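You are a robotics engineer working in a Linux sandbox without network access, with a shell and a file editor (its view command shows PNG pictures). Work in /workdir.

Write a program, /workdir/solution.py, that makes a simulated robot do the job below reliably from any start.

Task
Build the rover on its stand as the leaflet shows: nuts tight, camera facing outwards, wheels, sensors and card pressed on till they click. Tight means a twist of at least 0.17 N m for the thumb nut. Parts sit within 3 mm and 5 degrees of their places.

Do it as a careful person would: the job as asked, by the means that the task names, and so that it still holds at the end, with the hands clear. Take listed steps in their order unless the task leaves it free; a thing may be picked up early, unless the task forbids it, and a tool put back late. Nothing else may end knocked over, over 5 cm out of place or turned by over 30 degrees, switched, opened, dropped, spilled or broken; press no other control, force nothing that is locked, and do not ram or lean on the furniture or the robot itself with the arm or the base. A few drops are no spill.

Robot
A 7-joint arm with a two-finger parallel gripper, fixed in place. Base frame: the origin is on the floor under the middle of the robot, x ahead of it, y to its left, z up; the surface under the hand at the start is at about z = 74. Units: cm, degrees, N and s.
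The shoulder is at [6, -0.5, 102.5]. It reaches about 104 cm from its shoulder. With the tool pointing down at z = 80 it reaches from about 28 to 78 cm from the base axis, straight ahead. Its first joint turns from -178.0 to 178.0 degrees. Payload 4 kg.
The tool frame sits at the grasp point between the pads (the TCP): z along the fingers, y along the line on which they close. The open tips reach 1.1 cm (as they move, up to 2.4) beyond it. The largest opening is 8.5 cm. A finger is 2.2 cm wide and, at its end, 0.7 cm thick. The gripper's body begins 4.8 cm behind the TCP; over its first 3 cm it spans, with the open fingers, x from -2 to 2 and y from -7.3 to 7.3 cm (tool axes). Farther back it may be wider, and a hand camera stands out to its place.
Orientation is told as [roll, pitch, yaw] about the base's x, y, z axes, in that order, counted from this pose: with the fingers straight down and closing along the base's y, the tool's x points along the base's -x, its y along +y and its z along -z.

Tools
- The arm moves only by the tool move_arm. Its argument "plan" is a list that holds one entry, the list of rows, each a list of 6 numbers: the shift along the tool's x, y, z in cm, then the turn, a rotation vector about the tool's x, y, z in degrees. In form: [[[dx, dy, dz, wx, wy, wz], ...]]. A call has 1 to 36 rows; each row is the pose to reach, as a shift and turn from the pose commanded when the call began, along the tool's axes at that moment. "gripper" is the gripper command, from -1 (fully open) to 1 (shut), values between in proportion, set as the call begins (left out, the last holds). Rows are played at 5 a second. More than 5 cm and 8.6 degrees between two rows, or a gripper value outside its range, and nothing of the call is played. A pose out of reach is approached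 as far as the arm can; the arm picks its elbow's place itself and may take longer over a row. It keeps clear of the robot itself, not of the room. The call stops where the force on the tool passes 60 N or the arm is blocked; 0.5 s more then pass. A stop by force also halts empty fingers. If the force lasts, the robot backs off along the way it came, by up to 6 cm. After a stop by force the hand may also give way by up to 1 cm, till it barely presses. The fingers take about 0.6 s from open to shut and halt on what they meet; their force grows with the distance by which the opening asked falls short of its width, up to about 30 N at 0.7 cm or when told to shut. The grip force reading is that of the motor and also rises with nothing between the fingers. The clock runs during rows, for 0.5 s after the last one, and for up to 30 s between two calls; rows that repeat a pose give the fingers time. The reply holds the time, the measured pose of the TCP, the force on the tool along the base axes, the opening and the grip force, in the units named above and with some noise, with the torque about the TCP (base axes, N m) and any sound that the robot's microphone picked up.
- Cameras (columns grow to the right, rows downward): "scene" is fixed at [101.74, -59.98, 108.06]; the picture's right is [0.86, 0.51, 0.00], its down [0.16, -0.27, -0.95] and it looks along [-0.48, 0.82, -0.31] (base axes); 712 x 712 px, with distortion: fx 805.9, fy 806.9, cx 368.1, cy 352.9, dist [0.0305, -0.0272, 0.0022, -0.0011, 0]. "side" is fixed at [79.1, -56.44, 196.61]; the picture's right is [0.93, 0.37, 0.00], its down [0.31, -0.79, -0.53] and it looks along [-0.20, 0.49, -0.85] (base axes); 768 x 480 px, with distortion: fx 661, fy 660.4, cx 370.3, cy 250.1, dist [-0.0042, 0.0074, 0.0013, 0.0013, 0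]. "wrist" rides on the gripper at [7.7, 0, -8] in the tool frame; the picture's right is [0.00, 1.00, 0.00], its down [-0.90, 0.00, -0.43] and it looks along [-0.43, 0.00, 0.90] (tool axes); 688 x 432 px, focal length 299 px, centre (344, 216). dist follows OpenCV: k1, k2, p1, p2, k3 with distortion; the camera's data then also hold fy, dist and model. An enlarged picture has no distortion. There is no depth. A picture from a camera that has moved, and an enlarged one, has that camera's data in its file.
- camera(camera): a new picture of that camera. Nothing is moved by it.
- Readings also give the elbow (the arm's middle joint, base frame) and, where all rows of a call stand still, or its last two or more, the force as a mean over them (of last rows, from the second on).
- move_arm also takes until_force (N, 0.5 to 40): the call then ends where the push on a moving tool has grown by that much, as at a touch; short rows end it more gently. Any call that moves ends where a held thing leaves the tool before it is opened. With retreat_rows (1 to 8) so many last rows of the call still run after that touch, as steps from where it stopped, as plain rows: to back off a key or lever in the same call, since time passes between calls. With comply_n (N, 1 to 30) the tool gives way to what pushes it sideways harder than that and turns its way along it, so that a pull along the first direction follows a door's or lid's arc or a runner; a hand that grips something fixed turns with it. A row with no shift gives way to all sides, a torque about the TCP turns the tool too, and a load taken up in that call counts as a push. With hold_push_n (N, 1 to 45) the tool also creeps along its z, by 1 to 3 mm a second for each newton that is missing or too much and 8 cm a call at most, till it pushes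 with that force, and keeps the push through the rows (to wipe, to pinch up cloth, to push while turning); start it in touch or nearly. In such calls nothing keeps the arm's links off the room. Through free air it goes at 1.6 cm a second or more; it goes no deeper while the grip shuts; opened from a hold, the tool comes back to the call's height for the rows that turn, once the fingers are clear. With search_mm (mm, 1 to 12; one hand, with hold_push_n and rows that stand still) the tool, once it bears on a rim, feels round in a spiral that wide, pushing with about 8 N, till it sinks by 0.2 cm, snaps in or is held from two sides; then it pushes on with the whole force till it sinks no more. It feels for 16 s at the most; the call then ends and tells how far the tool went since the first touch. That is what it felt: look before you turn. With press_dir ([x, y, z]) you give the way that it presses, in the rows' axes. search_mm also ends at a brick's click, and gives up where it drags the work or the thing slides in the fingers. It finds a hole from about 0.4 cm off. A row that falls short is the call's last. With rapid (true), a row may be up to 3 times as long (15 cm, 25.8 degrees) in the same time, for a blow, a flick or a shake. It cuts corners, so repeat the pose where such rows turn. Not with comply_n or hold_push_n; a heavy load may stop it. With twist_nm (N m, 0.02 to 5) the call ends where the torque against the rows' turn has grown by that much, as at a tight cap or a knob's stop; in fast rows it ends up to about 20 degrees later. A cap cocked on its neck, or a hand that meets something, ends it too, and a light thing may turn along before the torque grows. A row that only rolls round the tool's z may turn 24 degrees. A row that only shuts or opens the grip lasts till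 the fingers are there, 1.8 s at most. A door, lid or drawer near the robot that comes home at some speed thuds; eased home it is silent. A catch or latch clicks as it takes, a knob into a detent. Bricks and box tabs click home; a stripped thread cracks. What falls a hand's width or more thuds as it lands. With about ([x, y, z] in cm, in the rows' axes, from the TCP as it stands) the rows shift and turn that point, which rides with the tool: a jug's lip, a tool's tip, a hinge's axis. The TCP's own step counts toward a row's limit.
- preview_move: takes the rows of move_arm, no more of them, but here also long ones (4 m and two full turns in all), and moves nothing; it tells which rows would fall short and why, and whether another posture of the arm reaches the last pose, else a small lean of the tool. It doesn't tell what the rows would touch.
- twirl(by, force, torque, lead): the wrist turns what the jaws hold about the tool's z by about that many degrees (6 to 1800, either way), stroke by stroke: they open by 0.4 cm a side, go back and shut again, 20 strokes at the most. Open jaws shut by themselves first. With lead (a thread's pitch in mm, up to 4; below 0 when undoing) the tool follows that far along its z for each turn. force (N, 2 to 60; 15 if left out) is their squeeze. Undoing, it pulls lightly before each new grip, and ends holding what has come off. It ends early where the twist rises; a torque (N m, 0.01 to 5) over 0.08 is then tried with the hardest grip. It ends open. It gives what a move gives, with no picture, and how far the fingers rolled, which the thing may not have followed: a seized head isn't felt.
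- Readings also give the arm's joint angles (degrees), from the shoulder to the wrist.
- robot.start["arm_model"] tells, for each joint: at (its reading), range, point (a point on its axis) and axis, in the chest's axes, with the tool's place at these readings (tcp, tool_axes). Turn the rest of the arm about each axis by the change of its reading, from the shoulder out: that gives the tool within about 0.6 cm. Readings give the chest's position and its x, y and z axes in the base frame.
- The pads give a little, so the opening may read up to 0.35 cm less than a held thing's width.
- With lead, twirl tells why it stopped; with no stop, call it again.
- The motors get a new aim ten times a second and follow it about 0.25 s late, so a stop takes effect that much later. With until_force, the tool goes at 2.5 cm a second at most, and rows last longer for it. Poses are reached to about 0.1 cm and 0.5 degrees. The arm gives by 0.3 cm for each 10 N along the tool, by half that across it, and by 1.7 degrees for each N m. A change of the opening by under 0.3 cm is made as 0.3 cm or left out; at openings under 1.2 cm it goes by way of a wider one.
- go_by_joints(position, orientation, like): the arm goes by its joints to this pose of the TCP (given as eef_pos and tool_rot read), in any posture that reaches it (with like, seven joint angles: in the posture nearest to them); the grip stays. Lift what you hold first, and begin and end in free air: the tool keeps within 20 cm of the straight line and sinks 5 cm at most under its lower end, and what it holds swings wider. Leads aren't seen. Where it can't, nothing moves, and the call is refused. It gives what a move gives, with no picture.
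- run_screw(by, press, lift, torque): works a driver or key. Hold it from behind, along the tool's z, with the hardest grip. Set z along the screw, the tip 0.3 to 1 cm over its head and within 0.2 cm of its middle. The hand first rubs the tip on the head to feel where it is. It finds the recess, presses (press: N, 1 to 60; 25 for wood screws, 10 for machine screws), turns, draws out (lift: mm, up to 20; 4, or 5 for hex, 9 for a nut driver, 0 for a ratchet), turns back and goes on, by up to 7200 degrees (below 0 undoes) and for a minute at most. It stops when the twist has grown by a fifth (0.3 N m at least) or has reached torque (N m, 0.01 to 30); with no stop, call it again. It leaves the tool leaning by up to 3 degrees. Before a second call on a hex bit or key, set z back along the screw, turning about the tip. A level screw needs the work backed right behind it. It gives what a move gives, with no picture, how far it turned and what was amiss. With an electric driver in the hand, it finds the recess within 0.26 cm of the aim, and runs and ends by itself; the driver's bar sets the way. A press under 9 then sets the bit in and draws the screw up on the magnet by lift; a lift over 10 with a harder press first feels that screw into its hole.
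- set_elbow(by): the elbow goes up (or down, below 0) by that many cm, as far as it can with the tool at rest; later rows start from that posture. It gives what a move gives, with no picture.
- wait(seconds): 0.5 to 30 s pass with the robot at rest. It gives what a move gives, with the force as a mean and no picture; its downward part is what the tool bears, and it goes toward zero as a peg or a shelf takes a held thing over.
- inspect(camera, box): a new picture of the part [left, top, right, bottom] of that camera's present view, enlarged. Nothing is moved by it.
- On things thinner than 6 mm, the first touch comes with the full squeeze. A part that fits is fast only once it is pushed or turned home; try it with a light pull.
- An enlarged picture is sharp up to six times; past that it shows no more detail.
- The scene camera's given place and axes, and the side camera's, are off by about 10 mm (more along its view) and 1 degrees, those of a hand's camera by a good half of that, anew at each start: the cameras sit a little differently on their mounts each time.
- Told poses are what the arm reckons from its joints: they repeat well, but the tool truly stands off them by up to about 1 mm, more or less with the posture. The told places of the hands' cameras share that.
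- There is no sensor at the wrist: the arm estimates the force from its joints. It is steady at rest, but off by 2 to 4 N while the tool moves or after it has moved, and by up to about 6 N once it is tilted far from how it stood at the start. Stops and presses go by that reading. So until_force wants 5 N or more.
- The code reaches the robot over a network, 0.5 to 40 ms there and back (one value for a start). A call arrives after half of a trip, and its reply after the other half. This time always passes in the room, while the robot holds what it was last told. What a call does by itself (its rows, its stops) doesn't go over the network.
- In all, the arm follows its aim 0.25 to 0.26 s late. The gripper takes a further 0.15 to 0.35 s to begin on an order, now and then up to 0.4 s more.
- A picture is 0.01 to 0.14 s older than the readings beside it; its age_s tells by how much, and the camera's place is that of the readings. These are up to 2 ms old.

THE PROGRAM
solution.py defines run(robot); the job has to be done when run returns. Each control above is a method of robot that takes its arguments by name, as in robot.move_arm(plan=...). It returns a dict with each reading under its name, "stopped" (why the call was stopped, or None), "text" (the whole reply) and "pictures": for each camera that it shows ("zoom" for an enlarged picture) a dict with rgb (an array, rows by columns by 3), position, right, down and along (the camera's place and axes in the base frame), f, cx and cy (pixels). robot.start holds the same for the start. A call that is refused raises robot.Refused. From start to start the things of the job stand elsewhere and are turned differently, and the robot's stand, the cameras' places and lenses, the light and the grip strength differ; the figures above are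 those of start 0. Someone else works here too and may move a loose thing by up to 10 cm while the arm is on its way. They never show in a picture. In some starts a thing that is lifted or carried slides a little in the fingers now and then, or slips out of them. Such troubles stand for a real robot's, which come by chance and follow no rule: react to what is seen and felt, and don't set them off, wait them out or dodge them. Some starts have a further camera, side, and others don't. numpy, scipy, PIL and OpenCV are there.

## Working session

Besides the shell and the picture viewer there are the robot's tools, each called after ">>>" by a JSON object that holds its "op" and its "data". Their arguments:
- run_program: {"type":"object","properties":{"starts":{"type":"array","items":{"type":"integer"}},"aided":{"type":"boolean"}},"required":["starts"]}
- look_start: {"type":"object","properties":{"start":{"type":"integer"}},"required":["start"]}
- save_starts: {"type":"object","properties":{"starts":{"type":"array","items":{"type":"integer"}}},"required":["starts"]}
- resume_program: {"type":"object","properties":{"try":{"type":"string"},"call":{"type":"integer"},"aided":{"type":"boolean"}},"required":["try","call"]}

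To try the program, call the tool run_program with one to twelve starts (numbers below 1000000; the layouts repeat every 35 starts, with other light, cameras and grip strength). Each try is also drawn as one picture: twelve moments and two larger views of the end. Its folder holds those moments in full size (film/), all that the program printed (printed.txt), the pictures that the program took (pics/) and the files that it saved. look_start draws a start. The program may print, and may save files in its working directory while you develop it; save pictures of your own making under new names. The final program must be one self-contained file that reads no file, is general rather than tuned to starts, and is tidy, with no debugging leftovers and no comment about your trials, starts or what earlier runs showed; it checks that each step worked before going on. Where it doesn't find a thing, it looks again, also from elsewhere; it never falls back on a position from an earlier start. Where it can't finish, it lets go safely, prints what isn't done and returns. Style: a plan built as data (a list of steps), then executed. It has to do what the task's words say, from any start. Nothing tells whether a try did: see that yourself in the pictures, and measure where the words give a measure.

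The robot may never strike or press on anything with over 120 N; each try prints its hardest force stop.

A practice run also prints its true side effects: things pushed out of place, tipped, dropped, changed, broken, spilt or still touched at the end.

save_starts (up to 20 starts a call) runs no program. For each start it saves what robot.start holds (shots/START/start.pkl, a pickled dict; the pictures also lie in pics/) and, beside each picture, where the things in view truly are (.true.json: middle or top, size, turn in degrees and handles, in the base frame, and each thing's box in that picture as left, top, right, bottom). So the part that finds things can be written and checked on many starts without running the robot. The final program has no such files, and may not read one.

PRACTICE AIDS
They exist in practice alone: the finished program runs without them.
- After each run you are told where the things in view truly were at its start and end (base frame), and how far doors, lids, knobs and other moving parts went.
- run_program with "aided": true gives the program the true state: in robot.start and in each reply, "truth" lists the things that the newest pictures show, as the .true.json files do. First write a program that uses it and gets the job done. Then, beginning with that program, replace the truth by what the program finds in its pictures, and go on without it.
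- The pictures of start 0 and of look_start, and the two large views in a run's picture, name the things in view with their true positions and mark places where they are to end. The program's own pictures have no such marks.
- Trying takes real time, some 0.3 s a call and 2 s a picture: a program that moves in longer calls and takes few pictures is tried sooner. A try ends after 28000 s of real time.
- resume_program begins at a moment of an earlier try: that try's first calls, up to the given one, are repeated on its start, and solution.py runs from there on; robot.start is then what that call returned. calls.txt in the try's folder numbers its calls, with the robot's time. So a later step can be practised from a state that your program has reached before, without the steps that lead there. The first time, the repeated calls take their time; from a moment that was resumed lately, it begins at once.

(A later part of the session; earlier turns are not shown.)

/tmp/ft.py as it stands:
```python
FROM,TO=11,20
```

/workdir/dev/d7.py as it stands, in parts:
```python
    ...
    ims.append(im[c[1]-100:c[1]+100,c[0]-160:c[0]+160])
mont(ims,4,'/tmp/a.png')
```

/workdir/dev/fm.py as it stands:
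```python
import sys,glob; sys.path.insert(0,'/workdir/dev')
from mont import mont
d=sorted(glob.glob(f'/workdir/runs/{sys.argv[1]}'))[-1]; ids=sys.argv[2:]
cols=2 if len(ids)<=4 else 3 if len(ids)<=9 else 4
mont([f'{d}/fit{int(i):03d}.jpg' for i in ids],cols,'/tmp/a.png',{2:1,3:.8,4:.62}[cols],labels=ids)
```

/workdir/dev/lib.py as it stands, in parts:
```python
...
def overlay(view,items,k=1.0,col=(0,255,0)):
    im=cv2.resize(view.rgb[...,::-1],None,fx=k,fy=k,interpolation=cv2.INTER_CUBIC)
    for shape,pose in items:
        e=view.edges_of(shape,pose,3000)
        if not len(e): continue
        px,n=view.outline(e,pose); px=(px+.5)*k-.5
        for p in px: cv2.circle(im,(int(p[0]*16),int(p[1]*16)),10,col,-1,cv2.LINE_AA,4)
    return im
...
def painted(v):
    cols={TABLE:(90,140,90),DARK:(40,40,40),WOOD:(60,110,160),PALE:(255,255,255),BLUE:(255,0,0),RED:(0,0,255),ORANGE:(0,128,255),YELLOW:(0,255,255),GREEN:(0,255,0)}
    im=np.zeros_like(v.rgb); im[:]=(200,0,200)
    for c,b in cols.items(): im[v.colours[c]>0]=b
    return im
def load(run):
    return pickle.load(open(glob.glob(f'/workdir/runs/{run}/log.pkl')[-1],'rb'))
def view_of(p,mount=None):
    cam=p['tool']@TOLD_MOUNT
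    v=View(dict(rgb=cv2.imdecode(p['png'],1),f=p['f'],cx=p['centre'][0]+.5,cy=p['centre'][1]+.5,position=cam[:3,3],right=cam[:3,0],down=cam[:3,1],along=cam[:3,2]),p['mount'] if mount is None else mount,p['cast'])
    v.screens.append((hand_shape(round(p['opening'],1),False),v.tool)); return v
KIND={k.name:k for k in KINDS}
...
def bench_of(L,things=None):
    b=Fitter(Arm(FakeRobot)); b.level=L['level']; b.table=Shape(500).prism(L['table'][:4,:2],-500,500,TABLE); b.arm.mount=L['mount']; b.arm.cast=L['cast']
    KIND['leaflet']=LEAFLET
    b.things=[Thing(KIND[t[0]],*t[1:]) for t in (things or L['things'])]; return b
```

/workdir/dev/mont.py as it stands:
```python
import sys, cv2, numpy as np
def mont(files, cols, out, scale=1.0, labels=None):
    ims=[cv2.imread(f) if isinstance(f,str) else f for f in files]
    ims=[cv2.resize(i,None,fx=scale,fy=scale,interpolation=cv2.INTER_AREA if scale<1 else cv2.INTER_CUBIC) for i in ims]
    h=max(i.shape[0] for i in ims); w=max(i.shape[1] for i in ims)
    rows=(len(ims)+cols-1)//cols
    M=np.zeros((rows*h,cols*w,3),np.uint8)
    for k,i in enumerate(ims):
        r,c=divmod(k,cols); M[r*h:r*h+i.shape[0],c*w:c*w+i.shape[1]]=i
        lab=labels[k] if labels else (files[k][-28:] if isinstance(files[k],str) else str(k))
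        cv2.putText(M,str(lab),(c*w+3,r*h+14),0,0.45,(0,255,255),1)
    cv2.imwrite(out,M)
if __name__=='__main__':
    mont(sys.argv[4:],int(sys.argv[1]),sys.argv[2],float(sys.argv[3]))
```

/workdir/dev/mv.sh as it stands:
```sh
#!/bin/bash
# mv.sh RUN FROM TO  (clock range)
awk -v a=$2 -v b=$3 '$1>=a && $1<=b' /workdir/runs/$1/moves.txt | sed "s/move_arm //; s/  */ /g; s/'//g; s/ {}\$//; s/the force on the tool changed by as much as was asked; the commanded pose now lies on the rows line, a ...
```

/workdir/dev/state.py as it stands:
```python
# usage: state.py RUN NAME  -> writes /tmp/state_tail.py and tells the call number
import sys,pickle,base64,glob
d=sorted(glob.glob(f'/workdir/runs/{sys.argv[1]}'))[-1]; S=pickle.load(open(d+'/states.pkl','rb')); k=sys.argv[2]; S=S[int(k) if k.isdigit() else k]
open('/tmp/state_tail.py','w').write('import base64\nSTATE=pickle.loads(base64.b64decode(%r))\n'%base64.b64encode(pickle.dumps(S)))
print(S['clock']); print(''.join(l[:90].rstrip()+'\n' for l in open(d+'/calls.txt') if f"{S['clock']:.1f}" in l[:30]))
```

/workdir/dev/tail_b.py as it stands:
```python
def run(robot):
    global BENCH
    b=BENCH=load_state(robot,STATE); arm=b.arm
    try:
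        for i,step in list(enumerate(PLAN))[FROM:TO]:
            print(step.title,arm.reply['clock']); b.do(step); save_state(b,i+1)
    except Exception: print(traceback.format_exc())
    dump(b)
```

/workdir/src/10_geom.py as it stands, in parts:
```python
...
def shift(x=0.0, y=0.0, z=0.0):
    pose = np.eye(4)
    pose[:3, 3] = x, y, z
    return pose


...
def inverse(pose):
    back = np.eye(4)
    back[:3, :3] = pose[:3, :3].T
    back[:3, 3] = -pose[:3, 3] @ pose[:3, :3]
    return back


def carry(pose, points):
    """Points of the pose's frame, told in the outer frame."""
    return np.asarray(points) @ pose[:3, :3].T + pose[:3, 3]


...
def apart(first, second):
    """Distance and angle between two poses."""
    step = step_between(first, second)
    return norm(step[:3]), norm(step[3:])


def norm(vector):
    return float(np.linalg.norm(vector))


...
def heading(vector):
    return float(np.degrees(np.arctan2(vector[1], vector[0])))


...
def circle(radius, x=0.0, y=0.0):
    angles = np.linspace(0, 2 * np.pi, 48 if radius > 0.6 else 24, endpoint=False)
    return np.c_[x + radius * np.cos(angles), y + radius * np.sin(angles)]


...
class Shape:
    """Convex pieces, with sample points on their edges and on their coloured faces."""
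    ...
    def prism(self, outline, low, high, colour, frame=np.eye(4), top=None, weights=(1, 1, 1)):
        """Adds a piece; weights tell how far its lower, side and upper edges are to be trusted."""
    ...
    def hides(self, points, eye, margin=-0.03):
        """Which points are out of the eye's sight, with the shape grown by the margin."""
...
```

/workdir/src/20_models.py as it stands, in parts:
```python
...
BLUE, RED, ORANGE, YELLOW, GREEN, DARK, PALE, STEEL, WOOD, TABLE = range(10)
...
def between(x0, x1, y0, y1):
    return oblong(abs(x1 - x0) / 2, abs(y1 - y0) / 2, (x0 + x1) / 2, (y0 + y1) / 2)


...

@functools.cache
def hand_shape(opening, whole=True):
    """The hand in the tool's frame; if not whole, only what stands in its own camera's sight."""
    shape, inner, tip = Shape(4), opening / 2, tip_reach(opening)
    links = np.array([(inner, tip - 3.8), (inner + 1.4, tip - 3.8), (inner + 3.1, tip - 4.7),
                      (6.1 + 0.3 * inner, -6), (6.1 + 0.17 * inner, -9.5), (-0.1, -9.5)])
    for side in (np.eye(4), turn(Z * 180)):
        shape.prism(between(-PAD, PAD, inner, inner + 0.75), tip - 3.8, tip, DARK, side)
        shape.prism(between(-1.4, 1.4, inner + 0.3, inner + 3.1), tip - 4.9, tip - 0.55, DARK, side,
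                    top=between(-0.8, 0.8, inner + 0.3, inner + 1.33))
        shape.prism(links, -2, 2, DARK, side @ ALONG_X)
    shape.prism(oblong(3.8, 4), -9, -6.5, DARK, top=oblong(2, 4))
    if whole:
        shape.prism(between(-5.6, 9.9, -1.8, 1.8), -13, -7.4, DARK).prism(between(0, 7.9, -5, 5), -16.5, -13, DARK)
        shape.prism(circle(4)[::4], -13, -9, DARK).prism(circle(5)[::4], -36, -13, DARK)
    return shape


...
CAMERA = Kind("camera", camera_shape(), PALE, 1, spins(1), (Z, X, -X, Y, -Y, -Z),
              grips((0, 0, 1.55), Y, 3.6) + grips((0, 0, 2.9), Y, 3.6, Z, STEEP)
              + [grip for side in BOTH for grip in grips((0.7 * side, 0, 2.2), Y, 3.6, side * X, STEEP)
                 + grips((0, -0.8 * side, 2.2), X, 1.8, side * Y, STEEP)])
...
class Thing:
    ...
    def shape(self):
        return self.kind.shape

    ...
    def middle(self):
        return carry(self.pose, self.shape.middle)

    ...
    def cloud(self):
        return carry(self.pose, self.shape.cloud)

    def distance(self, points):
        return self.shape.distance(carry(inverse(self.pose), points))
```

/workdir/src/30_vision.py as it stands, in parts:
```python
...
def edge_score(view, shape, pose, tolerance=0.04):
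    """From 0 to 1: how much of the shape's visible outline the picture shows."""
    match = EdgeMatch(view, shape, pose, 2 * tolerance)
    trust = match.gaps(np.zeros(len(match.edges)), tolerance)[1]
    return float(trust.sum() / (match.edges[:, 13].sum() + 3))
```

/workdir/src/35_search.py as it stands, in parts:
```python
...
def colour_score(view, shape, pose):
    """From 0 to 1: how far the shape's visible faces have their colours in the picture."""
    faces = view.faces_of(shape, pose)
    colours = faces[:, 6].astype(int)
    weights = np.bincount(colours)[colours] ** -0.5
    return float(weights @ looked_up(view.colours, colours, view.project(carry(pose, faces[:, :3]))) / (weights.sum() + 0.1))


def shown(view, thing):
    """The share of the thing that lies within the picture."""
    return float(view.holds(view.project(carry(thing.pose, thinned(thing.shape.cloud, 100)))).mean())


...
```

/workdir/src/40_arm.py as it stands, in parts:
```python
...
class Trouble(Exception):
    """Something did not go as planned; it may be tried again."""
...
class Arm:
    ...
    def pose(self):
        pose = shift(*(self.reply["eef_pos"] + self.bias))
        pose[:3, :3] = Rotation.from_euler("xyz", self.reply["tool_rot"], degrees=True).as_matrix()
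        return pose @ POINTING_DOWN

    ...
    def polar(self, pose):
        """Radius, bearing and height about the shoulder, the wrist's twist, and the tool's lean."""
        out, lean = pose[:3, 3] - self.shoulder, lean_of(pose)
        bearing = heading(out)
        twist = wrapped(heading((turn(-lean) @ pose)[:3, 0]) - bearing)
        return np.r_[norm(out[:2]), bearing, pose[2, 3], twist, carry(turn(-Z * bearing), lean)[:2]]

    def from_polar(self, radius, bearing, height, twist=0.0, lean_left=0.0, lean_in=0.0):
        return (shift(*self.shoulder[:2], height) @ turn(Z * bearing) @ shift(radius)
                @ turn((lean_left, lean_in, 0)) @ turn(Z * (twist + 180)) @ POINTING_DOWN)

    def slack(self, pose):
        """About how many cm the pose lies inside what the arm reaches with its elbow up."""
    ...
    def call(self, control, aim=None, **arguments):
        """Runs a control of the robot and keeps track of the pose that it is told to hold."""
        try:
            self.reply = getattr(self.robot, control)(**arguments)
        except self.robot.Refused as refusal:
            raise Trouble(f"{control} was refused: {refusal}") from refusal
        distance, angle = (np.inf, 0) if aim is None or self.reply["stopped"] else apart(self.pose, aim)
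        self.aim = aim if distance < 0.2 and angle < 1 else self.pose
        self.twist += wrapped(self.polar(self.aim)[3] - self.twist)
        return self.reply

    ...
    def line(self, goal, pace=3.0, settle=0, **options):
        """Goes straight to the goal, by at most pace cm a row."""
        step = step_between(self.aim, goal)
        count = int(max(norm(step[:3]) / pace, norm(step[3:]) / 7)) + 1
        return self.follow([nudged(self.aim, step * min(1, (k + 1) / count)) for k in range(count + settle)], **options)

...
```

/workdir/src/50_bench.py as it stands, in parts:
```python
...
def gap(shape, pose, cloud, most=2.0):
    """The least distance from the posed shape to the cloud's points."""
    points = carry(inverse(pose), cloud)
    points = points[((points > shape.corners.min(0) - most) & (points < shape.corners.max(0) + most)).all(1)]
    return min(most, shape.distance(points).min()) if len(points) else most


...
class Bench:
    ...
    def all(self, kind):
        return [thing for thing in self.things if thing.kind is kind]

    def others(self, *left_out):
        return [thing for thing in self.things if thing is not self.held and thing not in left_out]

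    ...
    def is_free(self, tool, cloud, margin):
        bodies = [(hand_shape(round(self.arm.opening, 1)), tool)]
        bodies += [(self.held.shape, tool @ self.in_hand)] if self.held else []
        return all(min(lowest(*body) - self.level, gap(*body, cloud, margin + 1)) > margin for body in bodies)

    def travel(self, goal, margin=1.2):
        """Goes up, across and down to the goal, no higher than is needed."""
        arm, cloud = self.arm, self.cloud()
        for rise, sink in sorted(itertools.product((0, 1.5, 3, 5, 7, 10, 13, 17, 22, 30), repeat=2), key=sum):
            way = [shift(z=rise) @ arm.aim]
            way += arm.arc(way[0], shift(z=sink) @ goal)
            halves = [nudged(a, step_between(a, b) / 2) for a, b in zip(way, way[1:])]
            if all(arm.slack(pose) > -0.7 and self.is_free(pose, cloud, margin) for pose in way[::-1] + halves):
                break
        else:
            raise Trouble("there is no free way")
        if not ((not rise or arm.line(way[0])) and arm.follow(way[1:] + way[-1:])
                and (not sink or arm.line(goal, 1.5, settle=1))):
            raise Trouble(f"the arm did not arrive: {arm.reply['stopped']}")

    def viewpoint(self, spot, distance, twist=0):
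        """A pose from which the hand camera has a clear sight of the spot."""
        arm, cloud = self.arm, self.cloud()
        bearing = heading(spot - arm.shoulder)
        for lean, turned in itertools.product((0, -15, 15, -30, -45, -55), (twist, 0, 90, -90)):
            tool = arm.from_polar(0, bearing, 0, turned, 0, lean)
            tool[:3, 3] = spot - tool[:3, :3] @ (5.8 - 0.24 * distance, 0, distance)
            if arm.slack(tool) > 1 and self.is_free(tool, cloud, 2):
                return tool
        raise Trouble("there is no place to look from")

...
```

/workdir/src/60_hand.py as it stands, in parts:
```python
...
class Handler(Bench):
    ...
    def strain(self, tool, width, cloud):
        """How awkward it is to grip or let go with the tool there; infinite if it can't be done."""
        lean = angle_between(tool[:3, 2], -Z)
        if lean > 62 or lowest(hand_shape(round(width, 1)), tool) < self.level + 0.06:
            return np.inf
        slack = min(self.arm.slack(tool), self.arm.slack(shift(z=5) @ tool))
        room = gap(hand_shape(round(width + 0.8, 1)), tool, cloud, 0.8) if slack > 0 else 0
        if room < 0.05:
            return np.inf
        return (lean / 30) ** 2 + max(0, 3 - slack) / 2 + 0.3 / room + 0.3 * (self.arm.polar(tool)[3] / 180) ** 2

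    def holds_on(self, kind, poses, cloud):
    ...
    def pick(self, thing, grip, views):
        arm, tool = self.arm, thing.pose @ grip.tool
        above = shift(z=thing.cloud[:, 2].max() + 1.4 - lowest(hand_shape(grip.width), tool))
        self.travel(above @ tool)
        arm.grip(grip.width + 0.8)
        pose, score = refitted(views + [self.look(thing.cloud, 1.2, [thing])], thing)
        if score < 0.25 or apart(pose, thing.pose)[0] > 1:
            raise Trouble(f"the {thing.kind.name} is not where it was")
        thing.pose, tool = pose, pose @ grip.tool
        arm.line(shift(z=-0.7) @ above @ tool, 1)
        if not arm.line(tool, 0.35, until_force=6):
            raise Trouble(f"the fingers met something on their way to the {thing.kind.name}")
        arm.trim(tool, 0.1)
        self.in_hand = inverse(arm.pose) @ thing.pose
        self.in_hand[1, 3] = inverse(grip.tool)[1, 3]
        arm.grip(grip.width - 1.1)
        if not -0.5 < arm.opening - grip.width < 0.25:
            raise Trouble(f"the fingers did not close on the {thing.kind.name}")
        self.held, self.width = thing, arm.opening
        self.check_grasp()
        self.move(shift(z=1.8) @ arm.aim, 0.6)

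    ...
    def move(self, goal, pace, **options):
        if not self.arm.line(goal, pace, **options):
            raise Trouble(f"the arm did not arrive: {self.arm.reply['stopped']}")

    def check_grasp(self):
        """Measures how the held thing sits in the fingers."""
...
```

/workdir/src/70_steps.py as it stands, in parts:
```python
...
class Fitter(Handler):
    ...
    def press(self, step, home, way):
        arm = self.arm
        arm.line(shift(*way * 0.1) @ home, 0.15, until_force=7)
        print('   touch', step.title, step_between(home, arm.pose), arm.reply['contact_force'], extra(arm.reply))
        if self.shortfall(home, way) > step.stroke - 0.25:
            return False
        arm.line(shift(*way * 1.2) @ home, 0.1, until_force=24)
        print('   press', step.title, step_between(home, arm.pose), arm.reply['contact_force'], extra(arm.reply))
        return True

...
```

```bash
cd /workdir/dev; cat > t1.py <<'EOF'
from lib import *
L=load('017_start38'); b=bench_of(L)
for t in b.things: print(t.kind.name,t.middle.round(1),t.pose[:3,2].round(2),round(heading(t.pose[:3,0])),t.fitted)
c=b.all(CAMERA)[0]; arm=b.arm; spot=c.middle; distance=8+c.shape.radius; cloud=b.cloud()
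for lean in (0,-15,15,-30,-45,-55):
  for turned in (0,90,-90):
    tool = arm.from_polar(0, heading(spot - arm.shoulder), 0, turned, 0, lean)
    tool[:3, 3] = spot - tool[:3, :3] @ (5.8 - 0.24 * distance, 0, distance)
    print(lean,turned,round(arm.slack(tool),1),round(gap(hand_shape(8.5),tool,cloud,5),1))
EOF
python t1.py
```

```text
leaflet [78.2 53.6 87.8] [0. 0. 1.] 48 False
stand [53.5 29.5 75.7] [-0.  0.  1.] 45 True
chassis [53.5 29.5 80.1] [-0.  0.  1.] 45 True
deck [54.6 30.5 82.9] [-0.  0.  1.] 45 True
clamp [49.9 25.9 79.7] [-0.  0.  1.] -45 True
clamp [57.2 33.3 79.7] [-0.  0.  1.] -45 True
battery [53.6 29.6 78.4] [-0.  0.  1.] -45 True
wheel [90.2  5.6 74.8] [ 0. -0.  1.] 1 False
wheel [78.7 -0.6 74.8] [ 0. -0.  1.] 2 False
wheel [73.3 11.2 74.8] [0. 0. 1.] -1 False
wheel [82.3 29.2 74.8] [-0. -0.  1.] 1 False
wooden rest [80.4 14.  74.8] [ 0. -0.  1.] -45 False
card [67.1 -3.4 74.5] [ 0. -0.  1.] 135 False
motor [59.9 30.5 78.4] [-0.  0.  1.] -45 True
motor [52.6 23.2 78.4] [-0.  0.  1.] -45 True
motor [54.6 35.9 78.4] [-0.  0.  1.] 135 True
lidar [92.2 14.5 75.9] [ 0. -0.  1.] 1 False
thumb nut [49.9 25.8 83.1] [-0.  0.  1.] 60 True
thumb nut [57.2 33.2 83.1] [-0.  0.  1.] 45 True
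camera [66.2 38.2 75.5] [-0. -0.  1.] -129 False
spacer [49.8 25.9 81.5] [0. 0. 1.] 90 True
spacer [57.2 33.5 81.2] [-0.  0.  1.] 45 True
motor [47.3 28.5 78.4] [-0.  0.  1.] 135 True
0 0 3.1 2.0
0 90 -0.1 2.4
0 -90 -0.1 1.2
-15 0 14.0 0.8
-15 90 10.7 0.7
-15 -90 10.7 -0.2
15 0 -7.4 3.4
15 90 -10.4 3.1
15 -90 -10.4 3.1
-30 0 21.3 -0.3
-30 90 21.3 -0.7
-30 -90 21.3 -0.6
-45 0 12.7 -1.2
-45 90 15.2 -1.6
-45 -90 15.2 -1.9
-55 0 8.9 -2.0
-55 90 10.6 -2.0
-55 -90 10.6 -2.0
```

```bash
cd /workdir; python - <<'EOF'
p='src/50_bench.py'; s=open(p).read()
old=s[s.index("        arm, cloud = self.arm, self.cloud()\n        bearing = heading(spot"):s.index("        raise Trouble(\"there is no place to look from\")")]
new='''        arm, cloud = self.arm, self.cloud()
        screens = [thing for thing in self.others() if thing.distance(spot[None])[0] > 0.5]
        choices = itertools.product((0, 3, 6, 10, 15), (0, -15, 15, -30, -45, -55), (0, 90, -90, 180))
        for more, lean, turned in sorted(choices, key=lambda choice: np.abs(choice) @ (1 / 3, 1 / 15, 1 / 50)):
            tool = arm.from_polar(0, heading(spot - arm.shoulder), 0, twist + turned, 0, lean)
            tool[:3, 3] = spot - tool[:3, :3] @ (5.8 - 0.24 * (distance + more), 0, distance + more)
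            sight = np.array([spot, (tool @ arm.mount)[:3, 3]])
            if arm.slack(tool) > 1 and self.is_free(tool, cloud, 2) and not any(
                    thing.shape.hides(*np.split(carry(inverse(thing.pose), sight), 2))[0] for thing in screens):
                return tool
'''
s=s.replace(old,new); open(p,'w').write(s)
EOF
python dev/state.py 017_start38 13; echo "FROM,TO=13,20" > /tmp/ft.py; bash dev/build.sh dev/tail_log.py /tmp/state_tail.py /tmp/ft.py dev/tail_b.py
```

```text
1047.0
476 1047.0 s move_arm
477 1047.0 s inspect

1442 solution.py
```

>>> {"op": "resume_program", "data": {"try": "017_start38", "call": 477}}

```text
start 38: the program ran to its end; ended at 1065 s after 13 calls; force stops 0; side effects: rv camera is still touched; picture: runs/018_start38/film.png
truly, at the start (base frame, cm): rover chassis middle [43.6, 39.2, 77.2], turned 16.0 degrees; gear motor middle [61.8, 18.6, 75.1], turned -26.0 degrees; gear motor middle [56.7, 3.2, 75.1], turned -34.0 degrees; gear motor middle [69.6, 21.4, 75.1], turned -29.0 degrees; gear motor middle [63.9, 6.4, 75.1], turned -53.0 degrees; battery pack middle [25.9, 65.0, 75.1], turned -142.0 degrees; motor clamp middle [54.1, 54.0, 74.6], turned 163.0 degrees; deck spacer middle [83.0, 6.6, 74.9], turned 60.0 degrees; motor clamp middle [67.7, 30.3, 74.6], turned -137.0 degrees; deck spacer middle [83.9, -12.4, 74.9], turned 132.0 degrees; rover deck middle [36.6, 59.8, 74.8], turned -39.0 degrees; rover wheel middle [78.7, -0.6, 74.9], turned 172.0 degrees; rover wheel middle [73.4, 11.2, 74.9], turned -126.0 degrees; rover wheel middle [90.3, 5.7, 74.9], turned 129.0 degrees; rover wheel middle [82.4, 29.3, 74.9], turned -130.0 degrees; thumb nut middle [53.2, 13.1, 74.6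], turned -172.0 degrees
truly, at the end (base frame, cm): rover chassis middle [53.6, 29.6, 80.2], turned -44.0 degrees; gear motor middle [59.9, 30.6, 78.5], turned 83.0 degrees; gear motor middle [52.7, 23.2, 78.5], turned 40.0 degrees; gear motor middle [47.3, 28.5, 78.5], turned 51.0 degrees; gear motor middle [54.5, 35.9, 78.5], turned 89.0 degrees; battery pack middle [53.6, 29.5, 78.5], turned 135.0 degrees; motor clamp middle [57.3, 33.3, 79.8], turned 136.0 degrees; motor clamp middle [50.0, 25.9, 79.8], turned 136.0 degrees; rover deck middle [54.6, 30.5, 83.0], turned -44.0 degrees; rover wheel middle [78.7, -0.6, 74.9], turned 172.0 degrees; rover wheel middle [73.4, 11.2, 74.9], turned -126.0 degrees; rover wheel middle [90.3, 5.7, 74.9], turned 129.0 degrees; rover wheel middle [82.4, 29.3, 74.9], turned -130.0 degrees; thumb nut middle [50.0, 25.8, 83.2], turned 64.0 degrees; thumb nut middle [57.2, 33.3, 83.2], turned 90.0 degrees; lidar middle [92.3, 14.6, 76.0], turned -31.0 degrees
camera in its socket, facing outwards 1047.0
  [1] fetch camera p1 0.63 [ 0.04 -0.01 -0.   -0.    0.   -0.08]
  [2] pick camera p2 0.59 [-0.    0.01  0.   -0.    0.    0.21]
  [3] check_grasp camera p3 0.09 [-0.02  0.01 -0.    0.   -0.   -0.43]
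Traceback (most recent call last):
  File "solution.py", line 1440, in run
    print(step.title,arm.reply['clock']); b.do(step); save_state(b,i+1)
                                          ~~~~^^^^^^
  File "solution.py", line 1354, in do
    self.fetch(step)
    ~~~~~~~~~~^^^^^^
  File "solution.py", line 1267, in fetch
    self.pick(thing, grip, [view])
    ~~~~~~~~~^^^^^^^^^^^^^^^^^^^^^
  File "solution.py", line 1191, in pick
    self.check_grasp()
    ~~~~~~~~~~~~~~~~^^
  File "solution.py", line 1210, in check_grasp
    raise Trouble(f"the {thing.kind.name} can't be made out in the fingers")
<run_path>.Trouble: the camera can't be made out in the fingers
```

```bash
cd /workdir/dev; cat > t1.py <<'EOF'
from lib import *
L=load(sys.argv[1]); ims=[]
for i in sys.argv[2:]:
    f=L['fits'][int(i)]; p=L['pics'][f['pics'][-1]]; v=view_of(p); k=KIND[f['kind']]
    if f['who']=='check_grasp': v.tool=np.eye(4); v.screens=[(v.screens[0][0],np.eye(4))]
    else: v.screens+=[(KIND[n].shape,q) for n,q in f['things'] if n in KIND and shown(v,Thing(KIND[n],q))]
    print(i,f['who'],f['kind'],edge_score(v,k.shape,f['after']),colour_score(v,k.shape,f['after']))
    ims+=[overlay(v,[(k.shape,f['after'])]),painted(v)]
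mont(ims,2 if len(ims)<=4 else 4,'/tmp/a.png',1 if len(ims)<=4 else .6)
EOF
cp t1.py why.py; python why.py 018_start38 2 3
```

```text
2 pick camera 0.5925613490346953 0.9478964758192544
3 check_grasp camera 0.13966166002217742 0.658720107123736
```

View /tmp/a.png

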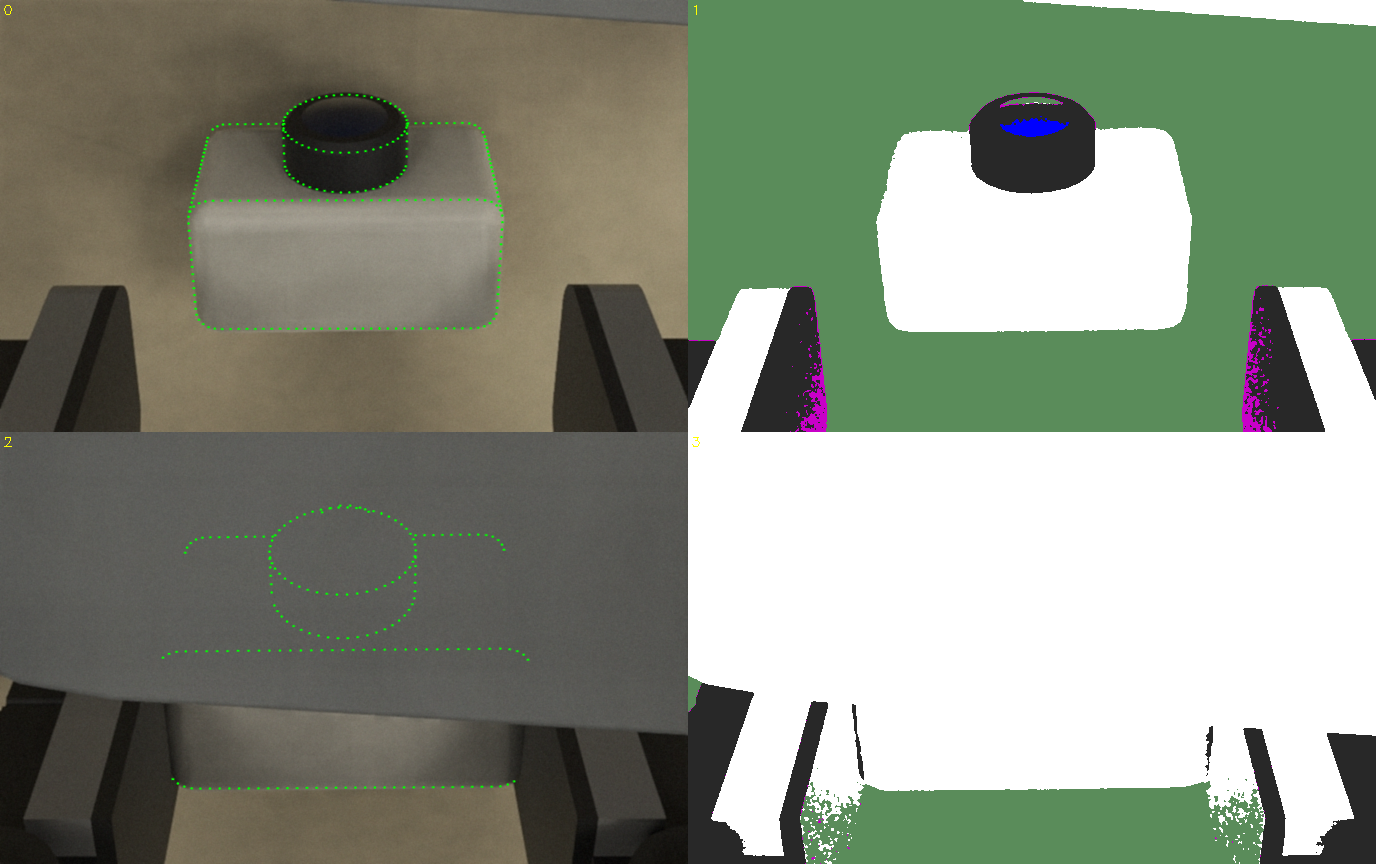

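```bash
cd /workdir; python - <<'EOF'
p='src/60_hand.py'; s=open(p).read()
s=s.replace("""        self.check_grasp()
        self.move(shift(z=1.8)""","""        self.move(shift(z=1.8)""")
s=s.replace("""        if room < 0.05:
            return np.inf
        return (lean / 30) ** 2 + max(0, 3 - slack) / 2 + 0.3 / room + 0.3 * (self.arm.polar(tool)[3] / 180) ** 2
""","""        headroom = gap(WRIST, tool, cloud, 4) - 0.5 if room > 0.05 else 0
        if headroom <= 0:
            return np.inf
        twist = self.arm.polar(tool)[3]
        return (lean / 30) ** 2 + max(0, 3 - slack) / 2 + 0.3 / room + 2 / headroom + 0.3 * (twist / 180) ** 2
""")
open(p,'w').write(s)
p='src/20_models.py'; s=open(p).read()
s=s.replace('''@functools.cache
def hand_shape''','''def with_wrist(shape):
    """Adds the hand's camera and the wrist, in the tool's frame."""
    shape.prism(between(-5.6, 9.9, -1.8, 1.8), -13, -7.4, DARK).prism(between(0, 7.9, -5, 5), -16.5, -13, DARK)
    return shape.prism(circle(4)[::4], -13, -9, DARK).prism(circle(5)[::4], -36, -13, DARK)


@functools.cache
def hand_shape''')
s=s.replace('''    if whole:
        shape.prism(between(-5.6, 9.9, -1.8, 1.8), -13, -7.4, DARK).prism(between(0, 7.9, -5, 5), -16.5, -13, DARK)
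        shape.prism(circle(4)[::4], -13, -9, DARK).prism(circle(5)[::4], -36, -13, DARK)
    return shape
''','''    return with_wrist(shape) if whole else shape


WRIST = with_wrist(Shape(4))
''')
open(p,'w').write(s)
EOF
bash dev/build.sh dev/tail_log.py /tmp/state_tail.py /tmp/ft.py dev/tail_b.py
```

```text
1449 solution.py
```

>>> {"op": "resume_program", "data": {"try": "017_start38", "call": 477}}

```text
start 38: the program ran to its end; ended at 1083 s after 24 calls; force stops 0; side effects: none; picture: runs/019_start38/film.png
truly, at the start (base frame, cm): rover chassis middle [43.6, 39.2, 77.2], turned 16.0 degrees; gear motor middle [61.8, 18.6, 75.1], turned -26.0 degrees; gear motor middle [56.7, 3.2, 75.1], turned -34.0 degrees; gear motor middle [69.6, 21.4, 75.1], turned -29.0 degrees; gear motor middle [63.9, 6.4, 75.1], turned -53.0 degrees; battery pack middle [25.9, 65.0, 75.1], turned -142.0 degrees; motor clamp middle [54.1, 54.0, 74.6], turned 163.0 degrees; deck spacer middle [83.0, 6.6, 74.9], turned 60.0 degrees; motor clamp middle [67.7, 30.3, 74.6], turned -137.0 degrees; deck spacer middle [83.9, -12.4, 74.9], turned 132.0 degrees; rover deck middle [36.6, 59.8, 74.8], turned -39.0 degrees; rover wheel middle [78.7, -0.6, 74.9], turned 172.0 degrees; rover wheel middle [73.4, 11.2, 74.9], turned -126.0 degrees; rover wheel middle [90.3, 5.7, 74.9], turned 129.0 degrees; rover wheel middle [82.4, 29.3, 74.9], turned -130.0 degrees; thumb nut middle [53.2, 13.1, 74.6], turned -172.0 degrees
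truly, at the end (base frame, cm): rover chassis middle [53.6, 29.6, 80.2], turned -44.0 degrees; gear motor middle [59.9, 30.6, 78.5], turned 83.0 degrees; gear motor middle [52.7, 23.2, 78.5], turned 40.0 degrees; gear motor middle [47.3, 28.5, 78.5], turned 51.0 degrees; gear motor middle [54.6, 35.9, 78.5], turned 91.0 degrees; battery pack middle [53.6, 29.6, 78.5], turned 135.0 degrees; motor clamp middle [57.3, 33.3, 79.8], turned 136.0 degrees; motor clamp middle [50.0, 25.9, 79.8], turned 136.0 degrees; rover deck middle [54.6, 30.5, 83.0], turned -44.0 degrees; rover wheel middle [78.7, -0.6, 74.9], turned 172.0 degrees; rover wheel middle [73.4, 11.2, 74.9], turned -126.0 degrees; rover wheel middle [90.3, 5.7, 74.9], turned 129.0 degrees; rover wheel middle [82.4, 29.3, 74.9], turned -130.0 degrees; thumb nut middle [50.0, 25.8, 83.2], turned 64.0 degrees; thumb nut middle [57.2, 33.3, 83.2], turned 90.0 degrees; lidar middle [92.3, 14.6, 76.0], turned -31.0 degrees
camera in its socket, facing outwards 1047.0
  [1] fetch camera p1 0.63 [ 0.05  0.   -0.   -0.    0.   -0.2 ]
  [2] pick camera p2 0.48 [-0.   -0.01  0.   -0.    0.    0.51]
  [3] check_grasp camera p3 0.53 [ 0.    0.04  0.    0.01 -0.   -0.32]
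  [4] line_up deck p4 0.68 [-0.03 -0.06  0.03  0.   -0.    0.23]
   touch camera in its socket, facing outwards [-0.005  0.027  0.276  0.097  0.091 -0.257] [-0.2, 0.7, 1.0] ['stopped in row 11: the force on the tool changed by as much as was asked; the commanded pose now lie']
   press camera in its socket, facing outwards [ 0.025  0.067  0.146  0.026 -0.404  0.241] [-3.7, -1.6, 18.7] ['heard: snap']
Traceback (most recent call last):
  File "solution.py", line 1447, in run
    print(step.title,arm.reply['clock']); b.do(step); save_state(b,i+1)
                                          ~~~~^^^^^^
  File "solution.py", line 1364, in do
    self.let_go()
    ~~~~~~~~~~~^^
  File "solution.py", line 1225, in let_go
    self.move(shift(z=thing.cloud[:, 2].max() + 2 - lowest(hand_shape(round(arm.opening, 1)), arm.aim)) @ arm.aim, 0.7)
    ~~~~~~~~~^^^^^^^^^^^^^^^^^^^^^^^^^^^^^^^^^^^^^^^^^^^^^^^^^^^^^^^^^^^^^^^^^^^^^^^^^^^^^^^^^^^^^^^^^^^^^^^^^^^^^^^^^^
  File "solution.py", line 1206, in move
    raise Trouble(f"the arm did not arrive: {self.arm.reply['stopped']}")
<run_path>.Trouble: the arm did not arrive: None
```

```bash
cd /workdir; bash dev/mv.sh 019_start38 1070 1090
```

```text
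1070.0 line_up {plan: 3, until_force: 6} err [ 0.06 -0.04 -0.07 0.03 0.02 0.24] F [0.2, 0.5, -0.2] w 3.6 39.9
1071.0 trim {plan: 2} err [ 0.09 0.01 0.02 0.11 0.1 -0.11] F [0.4, 1.1, -0.3] w 3.6 39.8
1071.9 trim {plan: 2} err [ 0.07 -0.01 -0.01 0.24 0.09 -0.27] F [-0.9, 0.8, -1.1] w 3.6 39.8
1075.2 press {plan: 11, until_force: 7} err [-0.01 0.03 0.38 0.1 0.09 -0.26] F [-0.2, 0.7, 1.0] w 3.6 39.5 {stopped: "stopped in row 11: FORCE"}
1078.8 press {plan: 15, until_force: 24} err [ 0.02 0.07 1.35 0.03 -0.4 0.24] F [-3.7, -1.6, 18.7] w 3.6 40.3 {heard: snap}
1081.1 grip {plan: 3, gripper: -0.06} err [-0.03 -0.04 0.02 0.21 0.21 0. ] F [0.5, 1.0, 2.2] w 4.49 0.0
1082.9 let_go {plan: 6} err [-0.03 -0.09 -1.32 -0.35 0.07 -0. ] F [0.8, 1.3, -1.0] w 4.49 0.1
```

```bash
cd /workdir; python - <<'EOF'
p='src/40_arm.py'; s=open(p).read()
s=s.replace("""        distance, angle = (np.inf, 0) if aim is None or self.reply["stopped"] else apart(self.pose, aim)
        self.aim = aim if distance < 0.2 and angle < 1 else self.pose
""","""        self.aim = self.pose if aim is None or self.reply["stopped"] else aim
        distance, angle = apart(self.pose, self.aim)
        if (distance > 0.2 or angle > 1) and norm(self.reply["contact_force"]) < 8:
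            self.aim = self.pose
""")
open(p,'w').write(s)
p='src/70_steps.py'; s=open(p).read()
s=s.replace("arm.line(shift(*way * 1.2) @ home, 0.1, until_force=24)","arm.line(shift(*way * 2.9) @ arm.aim, 0.15, until_force=28)")
open(p,'w').write(s)
EOF
bash dev/build.sh dev/tail_log.py /tmp/state_tail.py /tmp/ft.py dev/tail_b.py
```

```text
1451 solution.py
```

>>> {"op": "resume_program", "data": {"try": "017_start38", "call": 477}}

```text
start 38: the program ran to its end; ended at 1345 s after 195 calls; force stops 0; side effects: none; picture: runs/020_start38/film.png
truly, at the start (base frame, cm): rover chassis middle [43.6, 39.2, 77.2], turned 16.0 degrees; gear motor middle [61.8, 18.6, 75.1], turned -26.0 degrees; gear motor middle [56.7, 3.2, 75.1], turned -34.0 degrees; gear motor middle [69.6, 21.4, 75.1], turned -29.0 degrees; gear motor middle [63.9, 6.4, 75.1], turned -53.0 degrees; battery pack middle [25.9, 65.0, 75.1], turned -142.0 degrees; motor clamp middle [54.1, 54.0, 74.6], turned 163.0 degrees; deck spacer middle [83.0, 6.6, 74.9], turned 60.0 degrees; motor clamp middle [67.7, 30.3, 74.6], turned -137.0 degrees; deck spacer middle [83.9, -12.4, 74.9], turned 132.0 degrees; rover deck middle [36.6, 59.8, 74.8], turned -39.0 degrees; rover wheel middle [78.7, -0.6, 74.9], turned 172.0 degrees; rover wheel middle [73.4, 11.2, 74.9], turned -126.0 degrees; rover wheel middle [90.3, 5.7, 74.9], turned 129.0 degrees; rover wheel middle [82.4, 29.3, 74.9], turned -130.0 degrees; thumb nut middle [53.2, 13.1, 74.6], turned -172.0 degrees
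truly, at the end (base frame, cm): rover chassis middle [53.6, 29.6, 80.2], turned -46.0 degrees; gear motor middle [59.9, 30.5, 78.5], turned 83.0 degrees; gear motor middle [52.5, 23.3, 78.5], turned 42.0 degrees; gear motor middle [47.3, 28.6, 78.5], turned 50.0 degrees; gear motor middle [54.7, 35.9, 78.5], turned 90.0 degrees; battery pack middle [53.6, 29.5, 78.5], turned 134.0 degrees; motor clamp middle [57.3, 33.2, 79.8], turned 135.0 degrees; deck spacer middle [57.4, 33.2, 81.3], turned 105.0 degrees; motor clamp middle [49.9, 26.0, 79.8], turned 134.0 degrees; deck spacer middle [49.9, 26.0, 81.2], turned -137.0 degrees; rover deck middle [54.6, 30.5, 83.0], turned -46.0 degrees; rover wheel middle [54.4, 21.4, 78.5], turned 44.0 degrees; rover wheel middle [45.4, 30.5, 78.5], turned 44.0 degrees; rover wheel middle [52.8, 37.8, 78.5], turned -136.0 degrees; rover wheel middle [61.8, 28.6, 78.5], turned -136.0 degrees; thumb nut middle [49.9, 25.9, 83.2], turned 62.0 degrees
0.211] [0.2, -1.9, 2.1] []
   press wheel on its shaft [-0.213  0.025  0.06  -0.963 -1.509 -0.924] [0.5, -2.4, 0.5] ['heard: snap', 'stopped in row 19: the force on the tool changed by as much as was asked; the commanded pose now lie']
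  [32] verify wheel p26 0.52 [-0.2   0.1   0.   -0.   -0.   -0.62]
   verify [-0.194  0.104  0.    -0.    -0.001 -0.621] 0.52
wheel on its shaft 1222.1
  [34] fetch wheel p28 0.60 [-0.03  0.    0.    0.    0.   -0.  ]
  [35] pick wheel p29 0.52 [-0.01  0.01  0.    0.    0.    0.  ]
  [36] check_grasp wheel p30 0.47 [ 0.06  0.01 -0.    0.05  0.01  0.05]
  [37] line_up chassis p31 0.33 [ 0.04 -0.02  0.05  0.    0.   -0.06]
   touch wheel on its shaft [ 0.034 -0.084  0.01  -0.028 -0.047  0.028] [-2.3, 2.1, -1.9] ['heard: snap']
   press wheel on its shaft [ 0.104 -0.194  0.01   0.415  0.5    0.457] [-4.1, 2.2, -0.3] ['stopped in row 17: the force on the tool changed by as much as was asked; the commanded pose now lie']
  [38] verify wheel p32 0.54 [ 0.14 -0.14  0.    0.    0.    0.  ]
   verify [ 0.143 -0.137  0.     0.001  0.001  0.002] 0.54
wheel on its shaft 1262.9
  [41] fetch wheel p34 0.58 [-0.01  0.    0.    0.   -0.   -0.  ]
  [42] pick wheel p35 0.54 [-0.   -0.01  0.    0.   -0.   -0.  ]
  [43] check_grasp wheel p36 0.47 [-0.    0.01 -0.    0.06  0.01  0.06]
  [44] line_up chassis p37 0.00 [0. 0. 0. 0. 0. 0.]
   touch wheel on its shaft [-0.035  0.053  0.031  0.043  0.023 -0.055] [-0.2, -1.6, 1.1] []
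   press wheel on its shaft [-0.265  0.213  0.091 -0.925 -1.145 -1.452] [1.5, -2.6, -0.3] ['heard: snap', 'stopped in row 20: the force on the tool changed by as much as was asked; the commanded pose now lie']
  [45] verify wheel p38 0.54 [-0.1   0.16  0.   -0.   -0.   -0.09]
   verify [-0.103  0.165  0.    -0.    -0.    -0.094] 0.54
wheel on its shaft 1304.5
  [47] fetch wheel p40 0.59 [-0.01  0.    0.   -0.   -0.    0.  ]
  [48] pick wheel p41 0.54 [-0.  0.  0. -0. -0.  0.]
  [49] check_grasp wheel p42 0.48 [ 0.01  0.01 -0.    0.03  0.01  0.03]
  [50] line_up chassis p43 0.27 [ 0. -0.  0.  0.  0.  0.]
   touch wheel on its shaft [ 0.02  -0.019  0.052  0.087  0.262 -0.089] [-2.7, 5.5, -1.4] []
   press wheel on its shaft [ 0.23  -0.129  0.032  0.59   0.467  0.422] [-0.4, 3.7, 0.4] ['heard: snap', 'stopped in row 20: the force on the tool changed by as much as was asked; the commanded pose now lie']
  [51] verify wheel p44 0.50 [ 0.21 -0.09  0.    0.    0.   -0.6 ]
   verify [ 0.201 -0.094  0.001  0.001  0.001 -0.6  ] 0.5
```

```bash
cd /workdir; head -36 runs/020_start38/printed.txt | cut -c1-200
```

```text
camera in its socket, facing outwards 1047.0
  [1] fetch camera p1 0.62 [ 0.06 -0.02 -0.   -0.    0.   -0.3 ]
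  [2] pick camera p2 0.46 [-0.02 -0.02  0.    0.   -0.    0.48]
  [3] check_grasp camera p3 0.50 [-0.03  0.07 -0.   -0.01  0.    0.98]
  [4] line_up deck p4 0.68 [ 0.   -0.05  0.02  0.   -0.    0.24]
   touch camera in its socket, facing outwards [ 0.043  0.051  0.225  0.034  0.038 -0.19 ] [-0.1, -0.6, 4.5] []
   press camera in its socket, facing outwards [ 0.133  0.191  0.045  0.691 -0.867 -0.193] [-2.2, -0.7, -0.1] ['heard: snap', 'stopped in row 18: the force on the tool changed by as much as was asked;
  [5] verify camera p5 0.71 [ 0.03 -0.03  0.13  1.2  -1.13  0.59]
   verify [ 0.063  0.005  0.124  1.204 -1.127  0.595] 0.71
card in its slot 1081.6
  [8] fetch card p7 0.81 [-0.    0.    0.    0.    0.   -0.03]
  [9] pick card p8 0.70 [ 0.01 -0.01  0.12 -0.67 -0.36  0.19]
  [11] fetch card p10 0.70 [-0.    0.   -0.    0.   -0.   -0.12]
  [12] pick card p11 0.67 [-0.04  0.   -0.09 -0.24  0.35 -0.11]
  [13] check_grasp card p12 0.74 [-0.06  0.02  0.    0.01 -0.   -0.77]
  [14] line_up deck p13 0.59 [-0.01 -0.03  0.01  0.   -0.    0.08]
   touch card in its slot [ 0.02  -0.032  0.329 -0.15  -0.047 -0.138] [0.8, 2.5, -0.5] ['stopped in row 9: the force on the tool changed by as much as was asked; the commanded pose now lies']
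   press card in its slot [-0.01   0.008 -0.071 -0.537 -0.221 -0.38 ] [-2.6, 3.2, 1.8] ['heard: snap', 'stopped in row 15: the force on the tool changed by as much as was asked; the commanded pose now
  [15] verify card p14 0.78 [-0.02 -0.02 -0.   -0.   -0.   -0.26]
   verify [-0.022 -0.019 -0.    -0.    -0.    -0.263] 0.78
lidar in its socket 1142.0
  [20] fetch lidar p16 0.64 [-0.12 -0.02  0.42 -0.33 -0.5  -0.  ]
  [21] pick lidar p17 0.55 [ 0.34  0.01 -0.35 -0.09 -7.18  0.03]
  [22] check_grasp lidar p18 0.67 [-0.01  0.03 -0.1   1.16 -3.77  0.66]
  [23] line_up deck p19 0.55 [ 0.01  0.03  0.02  0.   -0.    0.07]
   touch lidar in its socket [ 0.116 -0.115  0.26  -0.164 -0.152 -0.052] [0.0, 0.2, 1.1] ['stopped in row 10: the force on the tool changed by as much as was asked; the commanded pose now lie']
   press lidar in its socket [ 0.066 -0.095  0.05  -0.14  -0.28  -0.196] [1.3, 1.0, 1.5] ['heard: snap', 'stopped in row 14: the force on the tool changed by as much as was asked; the commanded pose n
  [24] verify lidar p20 0.68 [ 0.06 -0.07  0.45  0.82  1.06 -0.  ]
   verify [ 0.023 -0.043  0.448  0.824  1.061 -0.   ] 0.68
wheel on its shaft 1182.0
  [28] fetch wheel p22 0.60 [-0.03 -0.    0.   -0.   -0.   -0.  ]
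  [29] pick wheel p23 0.52 [-0.01  0.01  0.    0.    0.    0.  ]
  [30] check_grasp wheel p24 0.54 [ 0.08  0.01 -0.09  0.16 -0.21  0.16]
  [31] line_up chassis p25 0.32 [-0.01  0.02  0.03 -0.   -0.    0.04]
   touch wheel on its shaft [ 0.027 -0.025  0.02  -0.01  -0.339  0.211] [0.2, -1.9, 2.1] []
   press wheel on its shaft [-0.213  0.025  0.06  -0.963 -1.509 -0.924] [0.5, -2.4, 0.5] ['heard: snap', 'stopped in row 19: the force on the tool changed by as much as was asked; the commanded pose n
```

View /workdir/runs/020_start38/film.png

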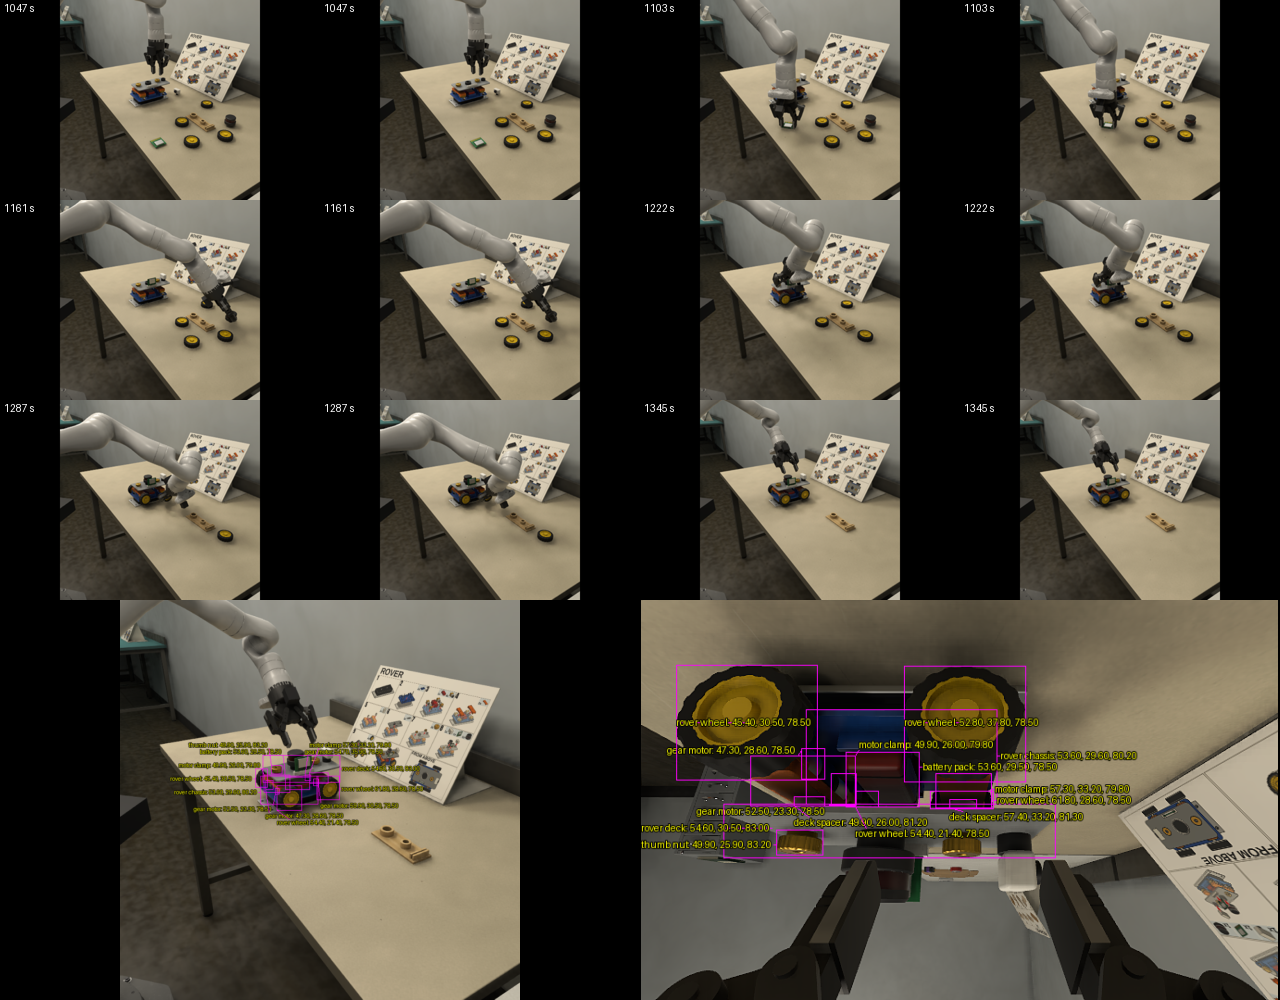

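```bash
cd /workdir; python dev/fm.py 020_start38 5 15 20 21 22 24 30 32 31
```

```text
(no output)
```

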